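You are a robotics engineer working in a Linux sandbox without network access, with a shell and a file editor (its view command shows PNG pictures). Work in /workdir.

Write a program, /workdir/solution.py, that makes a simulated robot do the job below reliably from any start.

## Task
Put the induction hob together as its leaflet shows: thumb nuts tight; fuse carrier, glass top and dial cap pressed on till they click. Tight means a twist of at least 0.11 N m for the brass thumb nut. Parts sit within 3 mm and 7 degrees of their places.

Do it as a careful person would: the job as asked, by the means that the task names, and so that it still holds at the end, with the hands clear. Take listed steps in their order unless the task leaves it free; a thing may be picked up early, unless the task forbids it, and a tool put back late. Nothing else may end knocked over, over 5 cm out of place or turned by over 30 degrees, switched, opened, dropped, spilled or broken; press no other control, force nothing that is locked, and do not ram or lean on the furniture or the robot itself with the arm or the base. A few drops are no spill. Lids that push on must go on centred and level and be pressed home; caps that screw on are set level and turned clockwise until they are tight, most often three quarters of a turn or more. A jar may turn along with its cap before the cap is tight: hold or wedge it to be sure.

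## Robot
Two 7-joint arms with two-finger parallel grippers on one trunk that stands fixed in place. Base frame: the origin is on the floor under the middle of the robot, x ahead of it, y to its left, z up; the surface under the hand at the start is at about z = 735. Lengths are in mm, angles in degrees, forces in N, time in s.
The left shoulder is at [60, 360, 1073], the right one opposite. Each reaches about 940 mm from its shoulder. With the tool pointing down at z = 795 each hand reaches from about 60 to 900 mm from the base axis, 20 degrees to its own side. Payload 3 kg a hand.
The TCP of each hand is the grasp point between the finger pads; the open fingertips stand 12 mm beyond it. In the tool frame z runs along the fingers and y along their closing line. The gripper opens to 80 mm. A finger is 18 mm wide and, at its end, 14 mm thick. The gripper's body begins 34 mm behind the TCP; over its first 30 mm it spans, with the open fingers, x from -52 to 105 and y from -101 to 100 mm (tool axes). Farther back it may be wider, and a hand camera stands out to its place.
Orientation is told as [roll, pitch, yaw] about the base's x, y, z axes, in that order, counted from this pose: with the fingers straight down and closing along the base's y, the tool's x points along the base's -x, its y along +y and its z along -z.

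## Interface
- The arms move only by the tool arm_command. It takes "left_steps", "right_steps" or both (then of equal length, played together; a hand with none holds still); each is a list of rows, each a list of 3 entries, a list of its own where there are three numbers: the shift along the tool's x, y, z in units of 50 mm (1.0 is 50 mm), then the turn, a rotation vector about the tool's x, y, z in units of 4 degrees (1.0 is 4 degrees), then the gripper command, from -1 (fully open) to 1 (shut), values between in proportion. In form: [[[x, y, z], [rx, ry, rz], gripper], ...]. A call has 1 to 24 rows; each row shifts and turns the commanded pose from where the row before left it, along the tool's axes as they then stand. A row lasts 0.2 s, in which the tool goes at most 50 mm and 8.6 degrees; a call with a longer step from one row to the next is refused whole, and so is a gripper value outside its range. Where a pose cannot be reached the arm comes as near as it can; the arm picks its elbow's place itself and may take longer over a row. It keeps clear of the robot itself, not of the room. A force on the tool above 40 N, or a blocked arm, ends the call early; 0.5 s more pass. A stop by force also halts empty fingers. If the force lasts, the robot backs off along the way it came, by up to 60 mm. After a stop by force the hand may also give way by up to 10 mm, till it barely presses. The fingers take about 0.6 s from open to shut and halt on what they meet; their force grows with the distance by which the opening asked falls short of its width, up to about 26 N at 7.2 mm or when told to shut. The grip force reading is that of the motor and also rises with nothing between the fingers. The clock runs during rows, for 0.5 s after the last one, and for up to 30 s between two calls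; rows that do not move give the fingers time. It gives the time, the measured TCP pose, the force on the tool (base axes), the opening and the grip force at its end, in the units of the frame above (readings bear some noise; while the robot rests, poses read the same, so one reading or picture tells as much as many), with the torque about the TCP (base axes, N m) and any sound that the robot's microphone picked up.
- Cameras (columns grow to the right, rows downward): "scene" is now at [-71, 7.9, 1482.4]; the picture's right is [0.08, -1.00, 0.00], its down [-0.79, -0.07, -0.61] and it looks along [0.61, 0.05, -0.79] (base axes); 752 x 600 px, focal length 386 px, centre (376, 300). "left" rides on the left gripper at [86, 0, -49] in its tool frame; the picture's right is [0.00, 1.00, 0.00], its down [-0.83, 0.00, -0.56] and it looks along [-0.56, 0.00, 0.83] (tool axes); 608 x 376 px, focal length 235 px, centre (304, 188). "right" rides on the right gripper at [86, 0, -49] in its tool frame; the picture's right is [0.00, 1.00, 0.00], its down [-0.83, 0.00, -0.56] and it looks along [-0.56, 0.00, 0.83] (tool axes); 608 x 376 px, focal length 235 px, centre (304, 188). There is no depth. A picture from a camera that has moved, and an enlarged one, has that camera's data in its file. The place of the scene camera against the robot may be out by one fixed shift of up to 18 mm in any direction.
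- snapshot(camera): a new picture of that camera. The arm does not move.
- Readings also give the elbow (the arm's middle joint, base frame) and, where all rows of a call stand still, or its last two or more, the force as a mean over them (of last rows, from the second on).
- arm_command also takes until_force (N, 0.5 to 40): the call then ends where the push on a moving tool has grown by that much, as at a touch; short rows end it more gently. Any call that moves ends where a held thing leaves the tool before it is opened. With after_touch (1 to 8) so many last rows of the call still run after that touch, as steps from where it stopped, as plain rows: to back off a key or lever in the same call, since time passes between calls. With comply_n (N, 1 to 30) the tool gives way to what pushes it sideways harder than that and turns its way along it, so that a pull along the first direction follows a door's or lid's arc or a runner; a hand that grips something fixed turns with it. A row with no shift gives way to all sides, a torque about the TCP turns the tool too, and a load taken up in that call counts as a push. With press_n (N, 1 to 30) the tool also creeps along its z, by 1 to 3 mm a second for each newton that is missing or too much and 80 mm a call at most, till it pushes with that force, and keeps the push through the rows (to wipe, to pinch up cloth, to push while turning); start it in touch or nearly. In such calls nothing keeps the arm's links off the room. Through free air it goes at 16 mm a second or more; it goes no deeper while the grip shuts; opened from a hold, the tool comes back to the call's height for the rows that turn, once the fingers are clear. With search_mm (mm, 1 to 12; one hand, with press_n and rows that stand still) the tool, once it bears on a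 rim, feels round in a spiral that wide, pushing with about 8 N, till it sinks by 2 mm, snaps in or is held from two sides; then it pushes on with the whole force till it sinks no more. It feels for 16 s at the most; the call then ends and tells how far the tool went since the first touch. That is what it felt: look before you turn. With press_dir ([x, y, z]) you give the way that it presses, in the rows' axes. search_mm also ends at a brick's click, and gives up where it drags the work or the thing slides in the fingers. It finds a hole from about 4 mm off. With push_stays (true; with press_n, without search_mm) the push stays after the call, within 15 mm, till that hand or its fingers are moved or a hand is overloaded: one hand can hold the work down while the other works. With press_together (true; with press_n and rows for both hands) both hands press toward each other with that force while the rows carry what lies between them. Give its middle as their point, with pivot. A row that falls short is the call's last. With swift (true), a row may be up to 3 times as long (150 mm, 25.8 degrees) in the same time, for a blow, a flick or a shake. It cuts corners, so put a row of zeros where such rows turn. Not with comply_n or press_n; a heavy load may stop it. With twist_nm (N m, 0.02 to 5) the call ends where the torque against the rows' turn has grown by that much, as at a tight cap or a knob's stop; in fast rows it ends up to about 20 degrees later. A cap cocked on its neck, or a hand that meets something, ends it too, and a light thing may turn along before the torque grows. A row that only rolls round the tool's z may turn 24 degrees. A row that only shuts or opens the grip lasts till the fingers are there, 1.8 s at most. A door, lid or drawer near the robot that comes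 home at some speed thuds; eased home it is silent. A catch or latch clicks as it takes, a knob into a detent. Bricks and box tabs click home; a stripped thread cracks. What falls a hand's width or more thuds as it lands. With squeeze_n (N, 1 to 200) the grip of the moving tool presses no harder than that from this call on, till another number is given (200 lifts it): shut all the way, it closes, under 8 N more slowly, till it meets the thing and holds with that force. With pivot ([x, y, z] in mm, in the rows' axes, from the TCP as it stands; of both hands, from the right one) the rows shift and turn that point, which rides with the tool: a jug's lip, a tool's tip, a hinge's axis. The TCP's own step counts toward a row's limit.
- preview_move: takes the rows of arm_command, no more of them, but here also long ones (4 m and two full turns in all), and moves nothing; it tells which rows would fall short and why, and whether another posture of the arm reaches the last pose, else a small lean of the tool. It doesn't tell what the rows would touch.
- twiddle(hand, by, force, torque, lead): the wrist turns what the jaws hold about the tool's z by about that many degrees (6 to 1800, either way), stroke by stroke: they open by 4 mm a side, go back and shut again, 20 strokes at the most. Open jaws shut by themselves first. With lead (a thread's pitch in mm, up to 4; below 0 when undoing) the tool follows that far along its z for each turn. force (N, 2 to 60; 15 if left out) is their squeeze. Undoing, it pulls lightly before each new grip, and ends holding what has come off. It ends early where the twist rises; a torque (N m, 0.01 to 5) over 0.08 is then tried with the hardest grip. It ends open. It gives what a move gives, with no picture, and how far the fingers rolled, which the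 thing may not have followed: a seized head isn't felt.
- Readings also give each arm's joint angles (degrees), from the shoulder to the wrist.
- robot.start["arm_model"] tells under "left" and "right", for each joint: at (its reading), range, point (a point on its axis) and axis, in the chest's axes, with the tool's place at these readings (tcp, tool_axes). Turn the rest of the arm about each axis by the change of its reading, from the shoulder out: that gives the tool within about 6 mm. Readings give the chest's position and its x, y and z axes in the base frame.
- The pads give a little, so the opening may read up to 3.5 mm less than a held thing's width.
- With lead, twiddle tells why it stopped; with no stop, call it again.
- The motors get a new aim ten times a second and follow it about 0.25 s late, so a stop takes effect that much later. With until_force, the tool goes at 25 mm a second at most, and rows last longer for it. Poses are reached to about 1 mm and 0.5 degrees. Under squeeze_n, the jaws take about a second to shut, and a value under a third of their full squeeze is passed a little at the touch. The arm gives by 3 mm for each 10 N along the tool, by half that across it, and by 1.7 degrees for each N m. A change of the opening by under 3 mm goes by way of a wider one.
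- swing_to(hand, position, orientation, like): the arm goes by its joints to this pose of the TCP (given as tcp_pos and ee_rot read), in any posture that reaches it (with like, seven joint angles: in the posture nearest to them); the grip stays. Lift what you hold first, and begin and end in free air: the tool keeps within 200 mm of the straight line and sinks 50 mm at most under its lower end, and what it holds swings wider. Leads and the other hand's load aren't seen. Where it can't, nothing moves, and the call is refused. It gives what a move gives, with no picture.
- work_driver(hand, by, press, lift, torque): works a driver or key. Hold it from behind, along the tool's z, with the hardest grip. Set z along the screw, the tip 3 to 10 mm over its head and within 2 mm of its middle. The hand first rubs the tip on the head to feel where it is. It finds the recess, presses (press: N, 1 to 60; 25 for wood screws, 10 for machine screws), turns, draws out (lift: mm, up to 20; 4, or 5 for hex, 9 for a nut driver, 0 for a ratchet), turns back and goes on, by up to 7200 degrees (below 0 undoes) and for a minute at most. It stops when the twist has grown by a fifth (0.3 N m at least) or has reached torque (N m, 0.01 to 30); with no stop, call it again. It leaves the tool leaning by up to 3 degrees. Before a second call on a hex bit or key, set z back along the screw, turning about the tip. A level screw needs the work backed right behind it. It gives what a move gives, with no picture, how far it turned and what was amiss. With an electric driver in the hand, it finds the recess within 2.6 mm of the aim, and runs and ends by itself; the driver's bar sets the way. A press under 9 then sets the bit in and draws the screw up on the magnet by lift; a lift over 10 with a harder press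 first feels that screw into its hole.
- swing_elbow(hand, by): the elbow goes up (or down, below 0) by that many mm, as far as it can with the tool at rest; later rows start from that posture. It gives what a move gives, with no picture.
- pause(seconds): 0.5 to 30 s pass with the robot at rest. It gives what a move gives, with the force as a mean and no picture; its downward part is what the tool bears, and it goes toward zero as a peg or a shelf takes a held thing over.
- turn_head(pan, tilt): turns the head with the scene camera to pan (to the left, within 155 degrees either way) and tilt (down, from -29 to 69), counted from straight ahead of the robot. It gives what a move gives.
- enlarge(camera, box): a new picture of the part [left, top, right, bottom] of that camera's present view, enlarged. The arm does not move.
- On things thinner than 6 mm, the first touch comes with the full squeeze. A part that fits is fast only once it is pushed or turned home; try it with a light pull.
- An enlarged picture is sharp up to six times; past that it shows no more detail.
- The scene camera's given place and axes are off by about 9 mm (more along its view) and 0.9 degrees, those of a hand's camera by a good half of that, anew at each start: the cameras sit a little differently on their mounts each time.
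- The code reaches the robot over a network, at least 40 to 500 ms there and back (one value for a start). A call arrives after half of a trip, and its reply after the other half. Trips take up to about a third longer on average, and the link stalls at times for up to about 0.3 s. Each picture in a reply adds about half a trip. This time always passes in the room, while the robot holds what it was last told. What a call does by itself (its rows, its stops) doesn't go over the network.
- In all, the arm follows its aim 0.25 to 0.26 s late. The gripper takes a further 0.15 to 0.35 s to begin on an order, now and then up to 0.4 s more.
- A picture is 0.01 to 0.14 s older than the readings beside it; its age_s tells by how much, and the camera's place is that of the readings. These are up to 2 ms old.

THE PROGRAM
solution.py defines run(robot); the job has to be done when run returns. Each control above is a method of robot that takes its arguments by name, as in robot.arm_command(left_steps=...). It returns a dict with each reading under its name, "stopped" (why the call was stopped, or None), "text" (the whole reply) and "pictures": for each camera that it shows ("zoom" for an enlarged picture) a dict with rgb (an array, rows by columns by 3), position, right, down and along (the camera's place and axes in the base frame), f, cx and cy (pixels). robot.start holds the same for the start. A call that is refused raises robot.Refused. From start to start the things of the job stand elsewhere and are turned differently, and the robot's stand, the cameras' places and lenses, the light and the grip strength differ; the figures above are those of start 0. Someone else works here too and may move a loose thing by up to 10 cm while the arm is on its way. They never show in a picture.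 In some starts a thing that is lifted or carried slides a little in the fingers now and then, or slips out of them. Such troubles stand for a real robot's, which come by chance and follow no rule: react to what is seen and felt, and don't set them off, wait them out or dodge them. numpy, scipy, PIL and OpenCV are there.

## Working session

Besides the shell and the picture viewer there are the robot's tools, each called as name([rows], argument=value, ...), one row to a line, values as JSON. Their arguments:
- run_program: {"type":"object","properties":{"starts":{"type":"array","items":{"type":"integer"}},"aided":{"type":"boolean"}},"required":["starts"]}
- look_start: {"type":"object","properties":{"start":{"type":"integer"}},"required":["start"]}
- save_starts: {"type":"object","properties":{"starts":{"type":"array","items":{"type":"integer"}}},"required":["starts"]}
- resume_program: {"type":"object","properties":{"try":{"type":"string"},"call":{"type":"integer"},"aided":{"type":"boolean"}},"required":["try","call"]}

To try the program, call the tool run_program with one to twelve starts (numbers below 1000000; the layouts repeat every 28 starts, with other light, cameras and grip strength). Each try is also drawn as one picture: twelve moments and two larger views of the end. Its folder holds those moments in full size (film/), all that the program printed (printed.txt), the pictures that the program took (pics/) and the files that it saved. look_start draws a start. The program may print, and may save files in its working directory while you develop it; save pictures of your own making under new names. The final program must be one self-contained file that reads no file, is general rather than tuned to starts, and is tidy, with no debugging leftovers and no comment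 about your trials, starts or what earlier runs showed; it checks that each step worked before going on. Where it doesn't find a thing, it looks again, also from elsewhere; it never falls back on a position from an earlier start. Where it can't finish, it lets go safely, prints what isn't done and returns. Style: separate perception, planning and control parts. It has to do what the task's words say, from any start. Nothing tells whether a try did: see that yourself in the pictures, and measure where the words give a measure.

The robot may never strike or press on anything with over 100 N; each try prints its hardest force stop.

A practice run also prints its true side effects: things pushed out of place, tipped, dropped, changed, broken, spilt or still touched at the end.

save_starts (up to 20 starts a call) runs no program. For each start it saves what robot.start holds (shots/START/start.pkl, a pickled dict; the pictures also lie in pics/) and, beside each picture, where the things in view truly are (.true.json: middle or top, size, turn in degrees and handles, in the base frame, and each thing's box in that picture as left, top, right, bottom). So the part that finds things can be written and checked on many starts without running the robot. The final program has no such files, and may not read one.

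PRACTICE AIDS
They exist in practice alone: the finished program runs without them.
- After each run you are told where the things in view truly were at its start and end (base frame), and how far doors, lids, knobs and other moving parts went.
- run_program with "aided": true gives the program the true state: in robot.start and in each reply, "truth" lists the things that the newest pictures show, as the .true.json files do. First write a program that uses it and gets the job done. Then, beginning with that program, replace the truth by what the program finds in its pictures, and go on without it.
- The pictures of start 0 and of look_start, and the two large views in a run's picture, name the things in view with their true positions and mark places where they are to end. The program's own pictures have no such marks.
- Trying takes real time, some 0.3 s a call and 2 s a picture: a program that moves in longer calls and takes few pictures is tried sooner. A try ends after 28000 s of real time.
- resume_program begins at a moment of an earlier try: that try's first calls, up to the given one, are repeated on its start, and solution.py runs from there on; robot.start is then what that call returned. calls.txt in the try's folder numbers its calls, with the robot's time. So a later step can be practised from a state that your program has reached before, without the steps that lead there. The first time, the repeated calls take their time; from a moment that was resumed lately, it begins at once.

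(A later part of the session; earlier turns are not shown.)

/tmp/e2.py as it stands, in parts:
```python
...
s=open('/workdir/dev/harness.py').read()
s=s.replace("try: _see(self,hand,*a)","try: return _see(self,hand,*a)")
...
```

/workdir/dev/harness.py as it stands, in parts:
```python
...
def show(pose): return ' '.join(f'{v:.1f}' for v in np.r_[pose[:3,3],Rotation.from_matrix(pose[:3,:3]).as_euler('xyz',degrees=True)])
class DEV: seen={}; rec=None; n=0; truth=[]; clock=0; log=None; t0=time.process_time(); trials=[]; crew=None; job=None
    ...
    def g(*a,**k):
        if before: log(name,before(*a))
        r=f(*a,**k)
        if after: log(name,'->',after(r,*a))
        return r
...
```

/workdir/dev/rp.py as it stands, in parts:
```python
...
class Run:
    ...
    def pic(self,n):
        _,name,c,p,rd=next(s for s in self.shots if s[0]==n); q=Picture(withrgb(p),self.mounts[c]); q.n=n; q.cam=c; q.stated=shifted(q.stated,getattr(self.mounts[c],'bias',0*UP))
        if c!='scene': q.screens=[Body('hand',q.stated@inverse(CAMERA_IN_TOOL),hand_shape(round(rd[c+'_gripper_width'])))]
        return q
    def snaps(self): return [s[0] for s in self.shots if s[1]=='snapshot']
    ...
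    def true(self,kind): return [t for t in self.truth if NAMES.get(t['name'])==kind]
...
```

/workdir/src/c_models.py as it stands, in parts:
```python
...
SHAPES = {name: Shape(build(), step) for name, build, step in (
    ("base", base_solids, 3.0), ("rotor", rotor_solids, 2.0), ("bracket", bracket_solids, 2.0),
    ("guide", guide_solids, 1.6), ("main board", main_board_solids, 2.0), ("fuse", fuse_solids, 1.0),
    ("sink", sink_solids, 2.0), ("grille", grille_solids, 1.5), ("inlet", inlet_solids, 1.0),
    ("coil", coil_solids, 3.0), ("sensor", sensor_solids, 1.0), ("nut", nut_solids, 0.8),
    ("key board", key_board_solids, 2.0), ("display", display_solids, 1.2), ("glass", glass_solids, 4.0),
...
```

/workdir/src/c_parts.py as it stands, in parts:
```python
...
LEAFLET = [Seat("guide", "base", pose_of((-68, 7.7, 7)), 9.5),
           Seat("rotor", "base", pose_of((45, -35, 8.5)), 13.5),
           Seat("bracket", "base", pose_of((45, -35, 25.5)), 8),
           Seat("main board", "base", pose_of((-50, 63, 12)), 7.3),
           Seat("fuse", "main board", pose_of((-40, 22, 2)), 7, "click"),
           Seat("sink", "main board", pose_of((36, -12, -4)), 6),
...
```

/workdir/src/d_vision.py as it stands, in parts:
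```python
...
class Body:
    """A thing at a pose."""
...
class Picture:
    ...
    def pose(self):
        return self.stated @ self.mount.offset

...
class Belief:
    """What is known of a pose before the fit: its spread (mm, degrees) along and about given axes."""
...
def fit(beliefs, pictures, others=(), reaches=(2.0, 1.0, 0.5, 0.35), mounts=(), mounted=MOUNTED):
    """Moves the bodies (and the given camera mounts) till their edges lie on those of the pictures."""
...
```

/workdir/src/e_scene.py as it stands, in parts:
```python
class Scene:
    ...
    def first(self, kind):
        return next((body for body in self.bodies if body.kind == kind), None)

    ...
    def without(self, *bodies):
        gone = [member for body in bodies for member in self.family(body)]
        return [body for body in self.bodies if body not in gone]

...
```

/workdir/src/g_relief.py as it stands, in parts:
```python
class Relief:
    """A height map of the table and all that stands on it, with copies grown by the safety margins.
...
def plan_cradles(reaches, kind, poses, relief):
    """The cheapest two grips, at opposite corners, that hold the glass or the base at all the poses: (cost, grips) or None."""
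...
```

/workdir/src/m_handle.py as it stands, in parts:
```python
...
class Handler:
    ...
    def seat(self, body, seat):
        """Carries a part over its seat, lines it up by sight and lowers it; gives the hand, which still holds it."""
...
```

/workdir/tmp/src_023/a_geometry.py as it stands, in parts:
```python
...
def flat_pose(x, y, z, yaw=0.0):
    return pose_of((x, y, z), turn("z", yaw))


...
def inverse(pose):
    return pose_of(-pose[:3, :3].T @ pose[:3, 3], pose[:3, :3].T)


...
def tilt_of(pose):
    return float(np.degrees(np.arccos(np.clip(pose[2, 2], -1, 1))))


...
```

```bash
cd /workdir && cat dev/core.py | head -30; python3 - <<'E'
exec(open('/workdir/dev/rp.py').read())
for run,st in (('028_start58','s_base.json'),('028_start58','s_02brac.json')):
    R=Run(run,st)
    print(R.true('base'),R.true('glass'))
    b=R.scene.first('base'); g=R.scene.first('glass')
    print(np.round(inverse(g.pose)@b.pose,3), R.scene.table.z, SHAPES['glass'].high)
print(R.snaps())
ns=[n for n in R.snaps() if 155<=n<=270]
pics=[R.pic(n) for n in ns]
r=fit({b:Belief((4,4,4,2,2,3))},pics,R.scene.bodies,(4,2,1,.5))
print(ns,r[b], np.round(inverse(g.pose)@b.pose,4), tilt_of(b.pose))
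E
```

```text
import glob,json,os,sys,time,pickle
for _f in sorted(glob.glob('/workdir/src/*.py')): exec(compile(open(_f).read(),_f,'exec'))
np.set_printoptions(suppress=True,linewidth=170,precision=2)
NAMES={'hob base':'base','hob fan rotor':'rotor','hob fan bracket':'bracket','air guide':'guide','hob main board':'main board','hob heat sink':'sink','mains inlet':'inlet','vent grille':'grille','hob coil':'coil','green key board':'key board','display module':'display','red fuse carrier':'fuse','brass thumb nut':'nut','hob glass top':'glass','hob dial cap':'cap','heat sensor':'sensor','hob parts rack':'rack','glass rest':'rest'}
def loadpic(n,mounts,cam=None):
    p=json.load(open(n+'.json')); p['rgb']=cv2.imread(n+'.png')[...,::-1].copy()
    q=Picture(p,mounts[cam or p['cam']]); q.meta=p; q.name=n; return q
def gam(im,g=0.65): return ((im/255.)**g*255).astype('uint8')
def grid(ims,n):
    ims=list(ims)
    while len(ims)%n: ims.append(ims[0]*0)
    return np.vstack([np.hstack(ims[i:i+n]) for i in range(0,len(ims),n)])
def overlay(pic,bodies,size=480,rad=None,others=(),centre=None):
    b=bodies[0]; c=b.centre if centre is None else np.array(centre); rad=rad or b.shape.radius*1.08
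    u=pic.project(c); r=rad*pic.focal/apply(inverse(pic.pose),c)[2]; s=size/2/r
    M=np.array([[s,0,size/2-s*u[0]],[0,s,size/2-s*u[1]]])
    im=gam(cv2.warpAffine(pic.rgb[...,::-1],M,(size,size),flags=cv2.INTER_CUBIC))
    for b in bodies:
        m=EdgeMatch(b,pic,list(others)+list(bodies),1.0); ok=m.misses(.7)[1]>.14
        for q,o in zip(m.pixels@M[:,:2].T+M[:,2],ok): cv2.circle(im,(int(q[0]*16),int(q[1]*16)),12,(255,255,0) if o else (255,0,255),-1,cv2.LINE_AA,4)
    return im
def show(pose): return np.r_[pose[:3,3],Rotation.from_matrix(pose[:3,:3]).as_euler('xyz',degrees=True)].round(2)
def loadsurvey(folder):
    d=json.load(open(folder+'/survey.json')); mounts={c:Mount() for c in ('left','right','scene')}; out=[]
    for e in d['log']:
        S=np.array(e['stated']); m=np.array(e['middle'])+.5
        p=Picture(dict(rgb=cv2.imread(f"{folder}/{e['name']}.png")[...,::-1],position=S[:3,3],right=S[:3,0],down=S[:3,1],along=S[:3,2],f=e['f'],cx=m[0],cy=m[1]),mounts[e['cam']],[Body('hand',np.array(e['tool']),hand_shape(round(e['opening'])))] if e['tool'] else [])
        p.tag,p.cam,p.name=e['tag'],e['cam'],e['name']; out.append(p)
    return out,d['truth'],mounts
[{'name': 'hob base', 'centre': [834.0, -304.0, 761.0], 'size': [292.0, 216.0, 52.0], 'yaw': -180.0, 'tilt': 0, 'foot_top_z': [735.0, 787.0]}, {'name': 'hob base', 'centre': [835.0, -304.0, 761.0], 'size': [292.0, 216.0, 52.0], 'yaw': -180.0, 'tilt': 0, 'foot_top_z': [735.0, 787.0]}, {'name': 'hob base', 'centre': [833.0, -305.0, 775.0], 'size': [292.0, 216.0, 52.0], 'yaw': 178.0, 'tilt': 0, 'foot_top_z': [748.0, 802.0]}, {'name': 'hob base', 'centre': [504.0, -321.0, 844.0], 'size': [292.0, 216.0, 52.0], 'yaw': 178.0, 'tilt': 0, 'foot_top_z': [817.0, 871.0]}, {'name': 'hob base', 'centre': [504.0, -320.0, 833.0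], 'size': [292.0, 216.0, 52.0], 'yaw': 179.0, 'tilt': 0, 'foot_top_z': [806.0, 859.0]}, {'name': 'hob base', 'centre': [504.0, -320.0, 827.0], 'size': [292.0, 216.0, 52.0], 'yaw': 180.0, 'tilt': 0, 'foot_top_z': [801.0, 854.0]}, {'name': 'hob base', 'centre': [504.0, -320.0, 825.0], 'size': [292.0, 216.0, 52.0], 'yaw': 180.0, 'tilt': 0, 'foot_top_z': [798.0, 852.0]}, {'name': 'hob base', 'centre': [504.0, -320.0, 819.0], 'size': [292.0, 216.0, 52.0], 'yaw': 180.0, 'tilt': 1, 'foot_top_z': [791.0, 847.0]}, {'name': 'hob base', 'centre': [504.0, -319.0, 818.0], 'size': [292.0, 216.0, 52.0], 'yaw': 180.0, 'tilt': 1, 'foot_top_z': [790.0, 846.0]}] [{'name': 'hob glass top', 'centre': [502.0, -320.0, 778.0], 'size': [312.0, 236.0, 31.0], 'yaw': -180.0, 'tilt': 0, 'foot_top_z': [763.0, 794.0]}]
[[  1.    -0.01   0.   -62.53]
 [  0.01   1.    -0.    -0.01]
 [ -0.     0.     1.    30.99]
 [  0.     0.     0.     1.  ]] 735.0151594861871 [156.2 118.1  31. ]
[{'name': 'hob base', 'centre': [834.0, -304.0, 761.0], 'size': [292.0, 216.0, 52.0], 'yaw': -180.0, 'tilt': 0, 'foot_top_z': [735.0, 787.0]}, {'name': 'hob base', 'centre': [835.0, -304.0, 761.0], 'size': [292.0, 216.0, 52.0], 'yaw': -180.0, 'tilt': 0, 'foot_top_z': [735.0, 787.0]}, {'name': 'hob base', 'centre': [833.0, -305.0, 775.0], 'size': [292.0, 216.0, 52.0], 'yaw': 178.0, 'tilt': 0, 'foot_top_z': [748.0, 802.0]}, {'name': 'hob base', 'centre': [504.0, -321.0, 844.0], 'size': [292.0, 216.0, 52.0], 'yaw': 178.0, 'tilt': 0, 'foot_top_z': [817.0, 871.0]}, {'name': 'hob base', 'centre': [504.0, -320.0, 833.0], 'size': [292.0, 216.0, 52.0], 'yaw': 179.0, 'tilt': 0, 'foot_top_z': [806.0, 859.0]}, {'name': 'hob base', 'centre': [504.0, -320.0, 827.0], 'size': [292.0, 216.0, 52.0], 'yaw': 180.0, 'tilt': 0, 'foot_top_z': [801.0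, 854.0]}, {'name': 'hob base', 'centre': [504.0, -320.0, 825.0], 'size': [292.0, 216.0, 52.0], 'yaw': 180.0, 'tilt': 0, 'foot_top_z': [798.0, 852.0]}, {'name': 'hob base', 'centre': [504.0, -320.0, 819.0], 'size': [292.0, 216.0, 52.0], 'yaw': 180.0, 'tilt': 1, 'foot_top_z': [791.0, 847.0]}, {'name': 'hob base', 'centre': [504.0, -319.0, 818.0], 'size': [292.0, 216.0, 52.0], 'yaw': 180.0, 'tilt': 1, 'foot_top_z': [790.0, 846.0]}] [{'name': 'hob glass top', 'centre': [502.0, -320.0, 778.0], 'size': [312.0, 236.0, 31.0], 'yaw': -180.0, 'tilt': 0, 'foot_top_z': [763.0, 794.0]}, {'name': 'hob glass top', 'centre': [442.0, -319.0, 778.0], 'size': [312.0, 236.0, 31.0], 'yaw': 180.0, 'tilt': 0, 'foot_top_z': [763.0, 794.0]}]
[[  1.    -0.     0.   -62.49]
 [  0.     1.    -0.    -0.14]
 [ -0.     0.     1.    30.82]
 [  0.     0.     0.     1.  ]] 735.0151594861871 [156.2 118.1  31. ]
[1, 3, 7, 9, 12, 14, 17, 19, 21, 23, 25, 29, 31, 33, 35, 37, 39, 42, 45, 48, 51, 54, 57, 60, 63, 66, 69, 72, 75, 78, 85, 86, 91, 92, 97, 98, 108, 109, 113, 116, 123, 126, 135, 139, 146, 148, 156, 159, 167, 173, 177, 189, 197, 201, 209, 214, 219, 229, 233, 240, 245, 249, 260, 266, 274, 278, 282, 287, 289, 294, 296, 303, 305, 312, 316, 318, 321, 325, 328, 330, 332, 334, 337, 340, 343, 346, 349, 354, 362, 366, 375, 378, 385, 388, 397, 400, 407, 410, 419, 422, 429, 432, 441, 444, 452, 455, 464, 467, 475, 478, 487, 490, 498, 501, 510, 513, 520, 523, 532, 536, 544, 547, 556, 559, 567, 570, 579, 582, 590, 593, 602, 605, 612, 615, 624, 627, 634, 637, 646, 649, 657, 660, 669, 672, 680, 683, 693, 696, 704, 707, 716, 720, 728, 731, 740, 743, 751, 754, 764, 767, 774, 777, 786, 789, 797, 800, 809, 812, 819, 822, 831, 834, 842, 845, 854, 857, 865, 868, 877, 880, 887, 890, 899, 904, 911, 916, 926, 929, 936, 939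, 948, 951, 959, 962, 971, 974, 982, 985, 994, 997, 1005, 1008, 1017, 1020, 1028, 1031, 1040, 1043, 1051, 1054, 1063, 1066, 1074, 1077, 1087, 1091, 1098, 1101, 1110, 1113, 1120, 1123, 1132, 1135, 1143, 1146, 1155, 1158, 1165, 1168, 1177, 1180, 1188, 1191, 1200, 1203, 1210, 1213, 1222, 1225, 1232, 1235, 1244, 1247, 1254, 1257, 1266, 1270, 1278, 1281, 1290, 1293, 1300, 1303, 1312, 1315, 1322, 1325, 1334, 1337, 1345, 1348, 1357, 1360, 1368, 1371, 1380, 1383, 1390, 1393, 1402, 1405, 1413, 1420, 1428, 1434, 1438, 1448, 1451, 1459, 1462, 1466, 1470, 1473, 1481, 1487, 1492, 1500, 1505, 1513, 1518, 1526, 1529, 1533, 1543, 1550, 1557, 1565, 1568, 1572, 1583, 1590, 1593, 1600, 1604, 1609, 1620, 1628, 1633, 1640, 1644, 1653, 1656, 1664, 1669, 1671, 1679, 1682, 1691, 1694, 1702, 1706, 1711, 1731, 1735, 1743, 1747, 1752, 1770, 1778, 1780, 1782, 1784, 1786, 1788, 1791, 1794, 1797, 1800, 1807, 1812, 1817, 1837, 1842, 1850, 1855, 1859, 1870, 1872, 1880, 1885, 1890, 1902, 1912]
[156, 159, 167, 173, 177, 189, 197, 201, 209, 214, 219, 229, 233, 240, 245, 249, 260, 266] Support(seen=np.float64(0.3399928293186668), borne=np.float64(0.8254881999784219)) [[  1.    -0.    -0.01 -62.06]
 [  0.     1.    -0.    -0.1 ]
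 [  0.01   0.     1.    29.35]
 [  0.     0.     0.     1.  ]] 0.7788772932282079
```

```bash
cd /workdir && for r in runs/02[5-8]_start*; do [ $r = runs/028_start58 ] && continue; grep -hE "(fit|FIT-FAIL) (base|glass) " $r/log.txt | awk -v r=$r '{n=split($5,a,"/"); v=a[n]; if (v<0.62) print r, $0}'; done | head -50
```

```text
runs/025_start40 [736 1444s]   fit base 0.59 d -1.4 -1.4 -3.5 -0.7 -0.1 -0.4
runs/025_start40 [762 1489s]   FIT-FAIL base 0.32 d 0.2 -2.2 -2.0 0.1 0.0 -0.6
runs/025_start46 [672 1179s]   FIT-FAIL base 0.55 d -1.8 -3.0 -0.0 0.0 -0.0 -1.6
runs/025_start46 [829 1576s]   FIT-FAIL base 0.26/0.25/..5../0.26 d -4.7 1.3 -0.0 -0.0 -0.0 -0.7
runs/025_start48 [791 1375s]   FIT-FAIL base 0.25/0.17/..5../0.25 d 1.4 3.6 0.0 -0.0 -0.0 5.4
runs/025_start51 [937 1903s]   fit base 0.53 d 1.5 0.4 -2.3 -0.8 -1.5 -0.1
runs/028_start71 [938 1980s]   fit base 0.58 d 1.1 1.6 -2.3 -0.5 -1.0 -0.2
```

```bash
cd /workdir && grep -E "END|TROUBLE|GIVE|Error|find_again ->|lay |stand" runs/028_start65/log.txt | tail -20; cat dev/stand.py; cat dev/ed.py
```

```text
[936 1737s] TROUBLE the key board is not where it was @ seat:2565 bring:2539 travel:2117 play:2056 check_load:2064
[939 1742s] find_again -> 387.5 -453.0 734.9 -0.0 0.0 -154.6 vs truth [-0.5 -1.   0.2] yaw 0.4 tilt 0
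[970 1778s]   fit display 0.97/0.97/0.96/0.96 d 0.5 -0.2 -1.2 -0.3 1.0 0.8
[970 1778s]   fit display 0.96 d 0.1 -0.7 -0.0 -0.0 0.0 -0.3
[970 1778s] grasp display right lean 0 skew 0 handle 19.6 open 32 vs truth [-0.4 -0.8 -0.1] yaw 0.5 tilt 0
[977 1784s]   held display 0.91/0.93/..21../0.93 d 0.4 -0.2 -0.4 -0.2 -0.1 1.0 w 19.2
[982 1792s]   held display 0.87 d -0.4 -0.0 0.7 -0.0 0.5 -1.2 w 19.2
[987 1796s]   held display 0.89 d 0.5 0.1 -0.5 0.2 -0.1 0.7 w 19.2
[995 1805s]   held display 0.96 d 0.4 0.0 -0.3 0.2 0.2 0.1 w 19.2
[1000 1809s]   fit display 0.97/0.96/0.81 d 0.1 -1.3 0.6 -0.3 0.2 -0.1
[1000 1809s] error -> display 1.4 mm 0.3 deg vs truth [ 0.3 -0.5  0.6] yaw -0.6 tilt 0
[1000 1809s] press display 7
[1010 1830s]   fit display 0.98/0.98/0.84 d 0.2 -1.0 0.9 -0.6 -0.3 0.3
[1010 1830s] error -> display 1.4 mm 0.7 deg vs truth [-0.2 -0.   0.8] yaw -0.3 tilt 0
[1049 1892s] STATE stand
[1049 1892s] TROUBLE the hands can't hold the glass on its way @ run:2896 close:3046 put_on:2836 take:2746
[1051 1897s] TROUBLE the hands can't hold the glass on its way @ run:2896 close:3046 put_on:2836 take:2746
[1053 1900s] TROUBLE the hands can't hold the glass on its way @ run:2896 close:3046 put_on:2836 take:2746
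[1053 1900s] GIVE UP g glass
[1055 1909s] END undone ['glass', 'cap']
exec(open('/workdir/dev/rp.py').read())
for run in sys.argv[1:]:
    try: R=Run(run); sc=R.scene
    except Exception as e: print(run,e); continue
    glass=sc.first('glass'); base=raised(glass.pose,30.5)
    for shift in (0,62):
        g2=Body('glass',glass.pose@pose_of((shift,0,0)))
        keep=[g2]+[b for b in sc.bodies if b.kind in('rest','rack','leaflet','column')]
        rel=Relief(sc.table,keep); t=time.time(); g=plan_stand(R.reaches,base,g2.pose,rel)
        print(run,shift,'->',None if g is None else (g[:2,3].round(),round(yaw_of(g))),f'{time.time()-t:.0f}s',flush=True)
        if g is not None: break
import re
def sub(f,a,b,n=1):
    p='/workdir/src/'+f.replace('.py','')+'.py' if '/' not in f else '/workdir/'+f
    s=open(p).read(); assert s.count(a)>=1,(f,a); open(p,'w').write(s.replace(a,b) if n==0 else s.replace(a,b,n))
def put(f,name,new):
    """replace def/class `name` (with its decorators; 'Class.method' for methods) by new text"""
    import ast
    p='/workdir/src/'+f.replace('.py','')+'.py'; s=open(p).read(); body=ast.parse(s).body
    for part in name.split('.'):
        node=next(x for x in body if getattr(x,'name',None)==part); body=node.body
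    a=min([node.lineno]+[d.lineno for d in node.decorator_list])-1; L=s.split('\n'); b=node.end_lineno
    if not new:
        while b<len(L) and not L[b].strip(): b+=1
    open(p,'w').write('\n'.join(L[:a]+(new.strip('\n').split('\n') if new else [])+L[b:]))
```

```bash
cd /workdir && tail -32 runs/028_start65/log.txt | cut -c1-170; python3 - <<'E'
exec(open('/workdir/dev/rp.py').read())
for st in ('s_14disp.json','s_stand.json'):
    R=Run('028_start65',st); sc=R.scene
    print(st,[(b.kind,show(b.pose)) for b in sc.bodies if b.kind in('base','glass','rest','cap','rack','leaflet')], show(sc.table.pose), sc.table.half)
E
```

```text
[1034 1879s]   . arm_c l z 842.5 F [-17.2, 19.2, -5.0] w 52.2 r z 832.0 F [17.1, -18.2, -6.5] w 52.8  stops so far: 1, the hardest at 40 N
[1035 1880s]   . arm_c l z 842.7 F [-15.1, 21.7, -5.0] w 52.2 r z 833.3 F [14.7, -21.6, -5.8] w 52.8  stops so far: 1, the hardest at 40 N
[1036 1882s]   . arm_c l z 814.5 F [-13.8, 23.5, -4.5] w 53.7 r z 802.8 F [13.6, -23.0, -6.5] w 52.7  stops so far: 1, the hardest at 40 N
[1037 1883s]   . arm_c l z 784.2 F [-13.6, 23.1, -5.7] w 53.7 r z 775.2 F [13.8, -23.4, -6.5] w 52.7  stops so far: 1, the hardest at 40 N
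[1039 1883s]   fit base 0.73 d 3.0 1.5 -2.1 -0.3 -0.7 -0.5
[1040 1884s]   . arm_c l z 775.9 F [-14.6, 25.3, -2.6] w 53.7 r z 770.6 F [13.5, -25.1, -4.6] w 52.4  stops so far: 1, the hardest at 40 N
[1041 1885s]   . arm_c l z 775.5 F [-14.1, 26.0, -2.2] w 53.6 r z 768.9 F [15.4, -25.1, -3.6] w 52.4  stops so far: 1, the hardest at 40 N
[1042 1886s]   . arm_c l z 775.1 F [-15.4, 25.4, 0.9] w 53.4 r z 767.7 F [12.9, -23.1, -0.7] w 53.1  stops so far: 1, the hardest at 40 N
[1043 1887s]   . arm_c l z 774.7 F [-5.4, 12.4, -2.2] w 51.8 r z 767.6 F [4.8, -13.9, -0.4] w 52.3  stops so far: 1, the hardest at 40 N
[1044 1888s]   . arm_c l z 776.1 F [-0.3, -0.5, -0.2] w 64.8 r z 767.2 F [0.1, -1.1, 0.2] w 64.6 stopped in row 2 (left hand): the held thing left the tool; the commanded
[1045 1889s]   . arm_c l z 775.8 F [0.5, -0.2, 0.2] w 50.4 r z 766.9 F [-0.2, -0.4, -0.1] w 50.3  stops so far: 1, the hardest at 40 N
[1046 1891s]   . arm_c l z 801.2 F [0.0, -0.4, -0.2] w 50.4 r z 791.9 F [0.1, -1.1, 0.3] w 50.3  stops so far: 1, the hardest at 40 N
[1047 1892s]   . arm_c l z 846.1 F [-0.5, -0.4, 0.4] w 50.4 r z 837.3 F [-0.2, -0.5, 0.6] w 50.3  stops so far: 1, the hardest at 40 N
[1049 1892s]   fit base 0.82 d -0.4 0.3 0.7 0.0 -0.1 2.1
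[1049 1892s]   fit base 0.81 d -0.4 -0.2 0.0 -0.0 -0.0 -0.0
[1049 1892s] STATE stand
[1049 1892s] lower_base -> None
[1049 1892s] take PAIR glass 452.1 -69.2 762.9 -0.0 -0.0 -180.0 to 761.9 -59.8 772.2 -0.0 -0.0 92.1
[1049 1892s] TROUBLE the hands can't hold the glass on its way @ run:2896 close:3046 put_on:2836 take:2746
[1050 1895s]   . arm_c l z 895.6 F [-0.2, -0.4, 0.4] w 50.4  stops so far: 1, the hardest at 40 N
[1051 1897s]   . arm_c r z 887.4 F [0.3, 0.3, 0.2] w 50.3  stops so far: 1, the hardest at 40 N
[1051 1897s] take PAIR glass 452.1 -69.2 762.9 -0.0 -0.0 -180.0 to 761.9 -59.8 772.2 -0.0 -0.0 92.1
[1051 1897s] TROUBLE the hands can't hold the glass on its way @ run:2896 close:3046 put_on:2836 take:2746
[1052 1899s]   . arm_c l z 945.5 F [-0.3, 0.1, -0.4] w 50.4  stops so far: 1, the hardest at 40 N
[1053 1900s]   . arm_c r z 937.2 F [0.2, 0.1, 0.9] w 50.3  stops so far: 1, the hardest at 40 N
[1053 1900s] take PAIR glass 452.1 -69.2 762.9 -0.0 -0.0 -180.0 to 761.9 -59.8 772.2 -0.0 -0.0 92.1
[1053 1900s] TROUBLE the hands can't hold the glass on its way @ run:2896 close:3046 put_on:2836 take:2746
[1053 1900s] GIVE UP g glass
[1054 1905s]   . arm_c l z 1335.0 F [0.5, 0.1, 0.2] w 80.4  stops so far: 1, the hardest at 40 N
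[1055 1909s]   . arm_c r z 1334.4 F [-0.3, -0.5, -0.6] w 79.8  stops so far: 1, the hardest at 40 N
[1055 1909s] END undone ['glass', 'cap']
[1055 1909s] cpu 197.060475072
s_14disp.json [('glass', array([ 452.13,  -69.25,  762.92,   -0.01,   -0.  , -179.97])), ('base', array([451.45, -68.98, 793.78,  -0.01,   0.03, 178.43])), ('leaflet', array([ 827.77, -486.35,  734.99,   -0.04,    0.01,  179.92])), ('rest', array([ 451.92,  -69.97,  734.93,   -0.  ,    0.02, -179.96])), ('rack', array([ 452.13, -244.11,  734.9 ,   -0.  ,   -0.  ,  173.79])), ('cap', array([578.19, 103.39, 734.92,  -0.  ,   0.  ,  -0.  ]))] [ 703.37 -227.52  734.93    0.      0.      0.36] [443.74 386.33]
s_stand.json [('glass', array([ 452.13,  -69.25,  762.92,   -0.01,   -0.  , -179.97])), ('base', array([761.9 , -59.77, 734.95,  -0.  ,  -0.  ,  92.13])), ('leaflet', array([ 827.77, -486.35,  734.99,   -0.04,    0.01,  179.92])), ('rest', array([ 451.92,  -69.97,  734.93,   -0.  ,    0.02, -179.96])), ('rack', array([ 452.13, -244.11,  734.9 ,   -0.  ,   -0.  ,  173.79])), ('cap', array([578.19, 103.39, 734.92,  -0.  ,   0.  ,  -0.  ]))] [ 703.37 -227.52  734.93    0.      0.      0.36] [443.74 386.33]
```

```bash
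cd /workdir && cat src/f_reach.py; cat src/k_hand.py
```

```text
# ======================================================================================
# Planning: what the arms reach and what the hands would touch
# ======================================================================================

CAMERA_IN_TOOL = pose_of((86, 0, -49), turn("y", -34.2) @ turn("z", 90))


@dataclass
class Posture:
    """An arm's joint angles for one pose of its tool, and how far they are from being strained."""
    joints: np.ndarray
    elbow: np.ndarray
    wrist: np.ndarray
    slack: float
    strain: float


class Reach:
    """Inverse kinematics of one arm, for postures with the elbow up."""
    UPPER, FORE, OFFSET, WRIST_SIDE, WRIST_BACK = 316.0, 384.0, 82.5, 88.0, 207.0

    def __init__(self, side, model, chest):
        self.sign = 1 if side == "right" else -1
        self.shoulder = np.add(chest, model["point"][0])
        self.limits = np.array(model["range"], float)
        self.barred = []  # poses that the arm has turned out not to reach

    def span(self, point):
        return float(np.linalg.norm((np.asarray(point) - self.shoulder)[:2]))

    def polar(self, tool, joints):
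        """A pose as span, bearing, height, lean and twist: the terms in which the arm moves smoothly."""
        outward = bearing(tool[:3, 3] - self.shoulder)
        lean = lean_of(tool)
        about = outward - self.sign * joints[6]
        twist = about + wrap(yaw_of(lean.T @ tool[:3, :3] @ TOOL_DOWN) - about)
        tip = turn("z", -outward) @ to_rotvec(lean)
        return np.array([self.span(tool[:3, 3]), outward, tool[2, 3], tip[0], tip[1], twist])

    def from_polar(self, polar):
        span, outward, z, *tip, twist = polar
        lean = from_rotvec(turn("z", outward) @ [*tip, 0])
        return pose_of((*(self.shoulder + span * heading(outward))[:2], z), lean @ turn("z", twist) @ TOOL_DOWN)

    def arc(self, start, start_joints, goal, goal_joints, level=False):
        """Poses round the shoulder, turning the way that the last joint allows; if level, a load does not tip."""
        a, b = self.polar(start, start_joints), self.polar(goal, goal_joints)
        count = int(max(distance(start, goal) / 42, (abs(b[5] - a[5]) + np.degrees(np.linalg.norm((b - a)[3:5]))) / 8))
        shares = np.linspace(0, 1, count + 2)[1:]
        poses = [self.from_polar(a + share * (b - a)) for share in shares]
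        if level:
            twist = b[5] - a[5] + wrap(yaw_of(goal[:3, :3] @ start[:3, :3].T) - b[5] + a[5])
            poses = [pose_of(pose[:3, 3], turn("z", share * twist) @ start[:3, :3]) for pose, share in zip(poses, shares)]
        return poses

    def solve(self, tool):
        """The least strained posture that reaches the pose, or None."""
        def dot(a, b):
            return (a * b).sum(-1)

        def swept(a, b, axis):
            return np.degrees(np.arctan2(dot(np.cross(a, b), axis), dot(a, b)))

        x, y, z = tool[:3, :3].T
        outward = tool[:3, 3] - self.shoulder
        roll = np.degrees(np.arctan2(outward @ y, -outward @ x)) + np.tile(np.arange(-120, 121, 6.0), 2)
        side = -np.outer(np.cos(np.radians(roll)), x) + np.outer(np.sin(np.radians(roll)), y)
        wrist = tool[:3, 3] - self.WRIST_BACK * z - self.WRIST_SIDE * side
        length = np.linalg.norm(self.shoulder - wrist, axis=1)
        home = (self.shoulder - wrist) / length[:, None]
        upper, fore = np.hypot(self.UPPER, self.OFFSET), np.hypot(self.FORE, self.OFFSET)
        kink_upper, kink_fore = np.arctan2(self.OFFSET, self.UPPER), np.arctan2(self.OFFSET, self.FORE)
        at_wrist = np.arccos(np.clip((length ** 2 + fore ** 2 - upper ** 2) / (2 * length * fore), -1, 1))
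        at_elbow = np.arccos(np.clip((upper ** 2 + fore ** 2 - length ** 2) / (2 * upper * fore), -1, 1))
        share = np.cos(at_wrist + kink_fore) / np.maximum(np.hypot(dot(home, side), home @ z), 1e-6)
        branch = np.repeat([1, -1], len(roll) // 2)
        bend = np.arctan2(-home @ z, -dot(home, side)) + branch * np.arccos(np.clip(share, -1, 1))
        back = -np.cos(bend)[:, None] * side - np.sin(bend)[:, None] * z
        hinge = unit(np.cross(home, back))
        elbow = wrist + fore * (np.cos(at_wrist)[:, None] * home + np.sin(at_wrist)[:, None] * np.cross(hinge, home))
        chord = unit(elbow - self.shoulder)
        arm = np.cos(kink_upper) * chord - np.sin(kink_upper) * np.cross(hinge, chord)
        ahead = np.where(dot(arm[:, :2], -home[:, :2]) >= 0, 1.0, -1.0)
        pan = np.arctan2(ahead * arm[:, 1], ahead * arm[:, 0])
        pitch_axis = np.stack([-np.sin(pan), np.cos(pan), 0 * pan], 1)
        joints = np.stack([
            self.sign * np.degrees(pan), ahead * np.degrees(np.arccos(arm[:, 2])),
            self.sign * swept(pitch_axis, hinge, arm), np.degrees(np.pi - at_elbow + kink_upper + kink_fore),
            self.sign * swept(hinge, np.cross(side, z), -back), wrap(90 - np.degrees(bend) - 70) + 70,
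            wrap(self.sign * roll - self.limits[6].mean()) + self.limits[6].mean()], 1)
        slack = np.minimum(joints - self.limits[:, 0], self.limits[:, 1] - joints).min(1)
        slack = np.minimum(slack, upper + fore - length)
        lifted = unit(elbow - wrist - dot(elbow - wrist, home)[:, None] * home)[:, 2]
        level = np.linalg.norm(home[:, :2], axis=1)
        swivel = np.degrees(np.arccos(np.clip(lifted / np.maximum(level, 0.3), -1, 1)))
        good = (np.abs(share) <= 1) & (slack > 0) & (swivel < 55) & (np.abs(joints[:, 4]) < 100)
        if not good.any():
            return None
        strain = np.where(good, swivel / 60 + np.abs(joints[:, 4]) / 200 + 3 * np.exp(-slack / 8), np.inf)
        best = strain.argmin()
        return Posture(joints[best], elbow[best], wrist[best], float(slack[best]), float(strain[best]))


def lean_of(tool):
    """The least rotation that takes a tool pointing straight down to this tool's direction."""
    axis = np.cross(-UP, tool[:3, 2])
    return from_rotvec(unit(axis) * np.arctan2(np.linalg.norm(axis), -tool[2, 2]))



# ======================================================================================
# Control: one hand's moves, grips and pictures
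# ======================================================================================

class Trouble(Exception):
    """A step did not go as planned."""


class NoWay(Trouble):
    """No move could be planned."""


class Lost(Trouble):
    """A thing is not where it was thought to be; it is to be looked for near a pose."""

    def __init__(self, body, near=None):
        super().__init__(f"the {body.kind} is not where it was")
        self.body, self.near = body, apply(body.pose if near is None else near, body.shape.centre)


class Link:
    """Passes calls to the robot, and keeps its newest readings and the sounds that it heard."""

    def __init__(self, robot):
        self.robot, self.readings, self.sounds = robot, robot.start, []

    def call(self, name, **arguments):
        try:
            reply = getattr(self.robot, name)(**arguments)
        except self.robot.Refused as refusal:
            raise Trouble(f"{name} was refused: {refusal}") from refusal
        if "left_tcp_pos" in reply:
            self.readings = reply
        self.sounds += [line for line in reply["text"].splitlines() if line.startswith("heard")]
        return reply

    def clicked(self):
        return any("click" in sound or "snap" in sound for sound in self.sounds)


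def fell_short(reply):
    return "out of reach" in reply["text"]


def halted(reply):
    return bool(reply["stopped"]) or "leant on" in reply["text"]


class Hand:
    def __init__(self, link, side):
        self.link, self.side = link, side
        start = link.robot.start
        self.reach = Reach(side, start["arm_model"][side], start["chest position"])
        self.mount, self.biases = Mount(), []  # how far the tool's reading lies from where each picture puts the tool
        self.asked = 80.0
        self.load = self.grip = self.hold = None  # the body held, the grip on it, and its pose in the tool's frame
        self.sees_load = False

    def reading(self, name):
        return np.array(self.link.readings[f"{self.side}_{name}"], float)

    @property
    def tool(self):
        rotation = Rotation.from_euler("xyz", self.reading("ee_rot"), degrees=True).as_matrix()
        return pose_of(self.reading("tcp_pos"), rotation @ TOOL_DOWN)

    @property
    def wound(self):
        """Whether the upper arm has twisted round into a posture from which little can be reached."""
        return abs(self.reading("joint angles")[2]) > 90

    @property
    def opening(self):
        return float(self.reading("gripper_width"))

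    def height_over(self, goal):
        """How far the load is above a pose."""
        return (self.tool @ self.hold - goal)[2, 3]

    def spans(self, width):
        """Whether the shut fingers have something of that width between them."""
        return max(0.6, width - 4.5) < self.opening < width + 3

    def row(self, shift=(0, 0, 0), rotvec=(0, 0, 0)):
        return [[float(v) / 50 for v in shift], [float(np.degrees(v)) / 4 for v in rotvec], 1 - self.asked / 40]

    def rows(self, path, step=48.0, count=1):
        """Rows that lead from the present pose through the path; count is the least number for each leg."""
        rows, last = [], self.tool
        for goal in path:
            pieces = max(distance(last, goal) / step, angle_between(last, goal) / min(8.4, step / 2))
            pieces, start = max(count, int(np.ceil(pieces))), last
            for share in np.arange(1, pieces + 1) / pieces:
                pose = blend(start, goal, share)
                change = inverse(last) @ pose
                rows.append(self.row(change[:3, 3], to_rotvec(change[:3, :3])))
                last = pose
        return rows

    def play(self, rows, **options):
        """Plays the rows, up to the first call that ends early, and gives the last reply."""
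        for first in range(0, len(rows), 24):
            reply = self.link.call("arm_command", **{f"{self.side}_steps": rows[first:first + 24]}, **options)
            self.check_load()
            if halted(reply) or fell_short(reply):
                break
        return reply

    def check_load(self):
        if self.load and self.opening < max(0.6, self.grip.handle.width / 4):
            body, self.load = self.load, None
            raise Lost(body, self.tool @ self.hold)

    def fail(self, goal, why):
        """Gives a goal up; it is not planned for again, unless an empty arm only has to be unwound."""
        if self.load or not self.wound:
            self.reach.barred.append(goal)
        raise Trouble(f"the {self.side} hand {why}")

    def move(self, *path, step=48.0):
        """Moves through free air."""
        reply = self.play(self.rows(path, step))
        if halted(reply) or (fell_short(reply) and distance(self.tool, path[-1]) > 2):
            self.fail(path[-1], "does not get to its goal")

    def feel(self, goal, step, force):
        """Moves till it meets that force; whether it did."""
        reply = self.play(self.rows([goal], step), until_force=force)
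        if "leant on" in reply["text"] or (fell_short(reply) and distance(self.tool, goal) > 2):
            self.fail(goal, "does not get to its goal")
        return bool(reply["stopped"])

    def push(self, force, **options):
        """Presses straight down with that force."""
        down = self.tool[:3, :3].T @ -UP
        return self.play([self.row()] * 6, press_n=force, press_dir=down.tolist(), **options)

    def jaws(self, opening, **options):
        self.asked = float(np.clip(opening, 0, 80))
        self.play([self.row()], **options)

    def descend(self, goal, fine=0.3):
        """Comes down on the goal in steps, each of which corrects the last, and ends in line with it."""
        for height in (9, 3, 1.2, 0.5, 0):
            aim = raised(goal, height)
            if self.tool[2, 3] > aim[2, 3] or height == 0:
                here = raised(self.tool, aim[2, 3] - self.tool[2, 3])
                self.move(blend(here, aim, 0.7 if distance(here, aim) < 1 else 1.0), step=20)
                if height < 2 and np.linalg.norm((self.tool - goal)[:2, 3]) < fine and angle_between(self.tool, goal) < fine:
                    return

    def rise(self, height, step=48.0):
        """Goes straight up, as far as the arm can."""
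        self.play(self.rows([raised(self.tool, height)], step))

    def travel(self, goal, relief, points=None, level=False):
        """Goes to the goal over everything in between; points are those of the load, in the tool's frame."""
        own = [hand_points(round(opening))[::2] for opening in (self.opening, self.asked)]
        points = np.vstack(own if points is None else [*own, points])
        route = plan_route(self.reach, self.tool, self.reading("joint angles"), goal, points, relief, level)
        if route is None or (level and not route[2]):
            self.fail(goal, "finds no way to its goal")
        path, posture, smooth = route
        step, over = 30.0 if self.load else 48.0, path[max(0, len(path) - 2)]
        if halted(self.play(self.rows(path[:-1] or path if smooth else path[:1], step))):
            self.fail(goal, "was stopped on its way")
        if distance(self.tool, over) > 12 or angle_between(self.tool, over) > 4:
            self.reach.barred.append(goal)
            if level:
                raise Trouble(f"the {self.side} arm can't keep its load level")
            self.swing(over, posture, relief)
            self.reach.barred.pop()
        if distance(self.tool, goal) > 4 or angle_between(self.tool, goal) > 2:
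            self.move(goal, step=step)

    def swing(self, goal, posture, relief):
        """Goes by the joints, high above the table, where rows can't follow."""
        high = relief.table.z + 370
        over = raised(goal, max(0.0, high - goal[2, 3]))
        self.rise(max(0.0, high - self.tool[2, 3]))
        angles = Rotation.from_matrix(over[:3, :3] @ TOOL_DOWN).as_euler("xyz", degrees=True)
        self.link.call("swing_to", hand=self.side, position=over[:3, 3].tolist(), orientation=angles.tolist(),
                       like=(self.reach.solve(over) or posture).joints.tolist())
        self.check_load()

    def picture(self, data):
        picture, back = Picture(data, self.mount), inverse(CAMERA_IN_TOOL)
        self.biases.append((self.tool - picture.stated @ back)[:3, 3])
        picture.stated = shifted(picture.stated, np.median(self.biases, axis=0))
        picture.screens = [Body("hand", picture.stated @ back, hand_shape(round(self.opening)))]
        return picture

    def snapshot(self):
        return self.picture(self.link.call("snapshot", camera=self.side)["pictures"][self.side])

    def enlarge(self, whole, points, most=5.0):
        """An enlarged picture of the part of the whole view that holds the points."""
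        size = np.array(whole.rgb.shape[1::-1])
        pixels = np.clip(whole.project(points), 0, size)
        extent = np.ceil(size * np.clip(((np.ptp(pixels, axis=0) + 4) / size).max(), 1 / most, 1))
        corner = np.clip(np.round((pixels.min(0) + pixels.max(0) - extent) / 2), 0, size - extent)
        box_ = [int(v) for v in (*corner, *(corner + extent))]
        return self.picture(self.link.call("enlarge", camera=self.side, box=box_)["pictures"]["zoom"])

    def pictures(self, points, margin=8.0):
        """The whole view and, if the points take up little of it, an enlarged picture of them."""
        whole = self.snapshot()
        points = np.vstack([points + margin * heading(angle) for angle in range(0, 360, 90)])
        extent = np.ptp(np.clip(whole.project(points), 0, whole.rgb.shape[1::-1]), axis=0)
        small = 0 < (extent / whole.rgb.shape[1::-1]).max() < 0.7
        return [whole, self.enlarge(whole, points)] if small else [whole]
```

```bash
cd /workdir && python3 - <<'E'
exec(open('/workdir/dev/rp.py').read())
R=Run('028_start65','s_stand.json'); sc=R.scene
g,b=sc.first('glass'),sc.first('base'); seat=[s for s in LEAFLET if s.kind=='glass'][0]
rel=Relief(sc.table,sc.without(g)); bare=Relief(sc.table,sc.without(g,b))
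for name,r in (('with base',rel),('bare',bare)):
  for dyaw in (-6,-4,-2.1,0,2,4):
    goal=b.pose@flat_pose(0,0,0,dyaw)@seat.pose
    rr=r if name=='bare' else Relief(sc.table,[*sc.without(g,b),Body('base',b.pose@flat_pose(0,0,0,dyaw))])
    p=plan_cradles(R.reaches,'glass',[g.pose,goal],rr)
    q=plan_cradles(R.reaches,'glass',[goal],rr); s=plan_cradles(R.reaches,'glass',[g.pose],rr)
    print(name,dyaw,p and round(p[0],2),q and round(q[0],2),s and round(s[0],2), p and [show(x) for x in p[1]])
E
```

```text
with base -6 1.74 1.26 0.74 [array([144.89, 106.79,  22.8 , 180.  ,   0.  ,  45.  ]), array([-145.39, -107.93,   14.5 , -172.31,   -4.7 , -135.32])]
with base -4 2.19 1.72 0.55 [array([144.89, 106.79,  22.8 , 180.  ,   0.  ,  45.  ]), array([-145.32, -107.93,   14.54, -172.46,   -4.94, -135.33])]
with base -2.1 3.07 2.59 0.55 [array([144.89, 106.79,  22.8 , 180.  ,   0.  ,  45.  ]), array([-145.26, -107.93,   14.57, -172.61,   -5.16, -135.33])]
with base 0 None None 0.55 None
with base 2 None None 0.55 None
with base 4 None None 0.55 None
bare -6 1.59 1.07 0.55 [array([144.89, 106.79,  22.8 , 180.  ,   0.  ,  45.  ]), array([-145.39, -107.93,   14.5 , -172.31,   -4.7 , -135.32])]
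bare -4 2.0 1.53 0.55 [array([144.89, 106.79,  22.8 , 180.  ,   0.  ,  45.  ]), array([-145.32, -107.93,   14.54, -172.46,   -4.94, -135.33])]
bare -2.1 2.88 2.4 0.55 [array([144.89, 106.79,  22.8 , 180.  ,   0.  ,  45.  ]), array([-145.26, -107.93,   14.57, -172.61,   -5.16, -135.33])]
bare 0 None None 0.55 None
bare 2 None None 0.55 None
bare 4 None None 0.55 None
```

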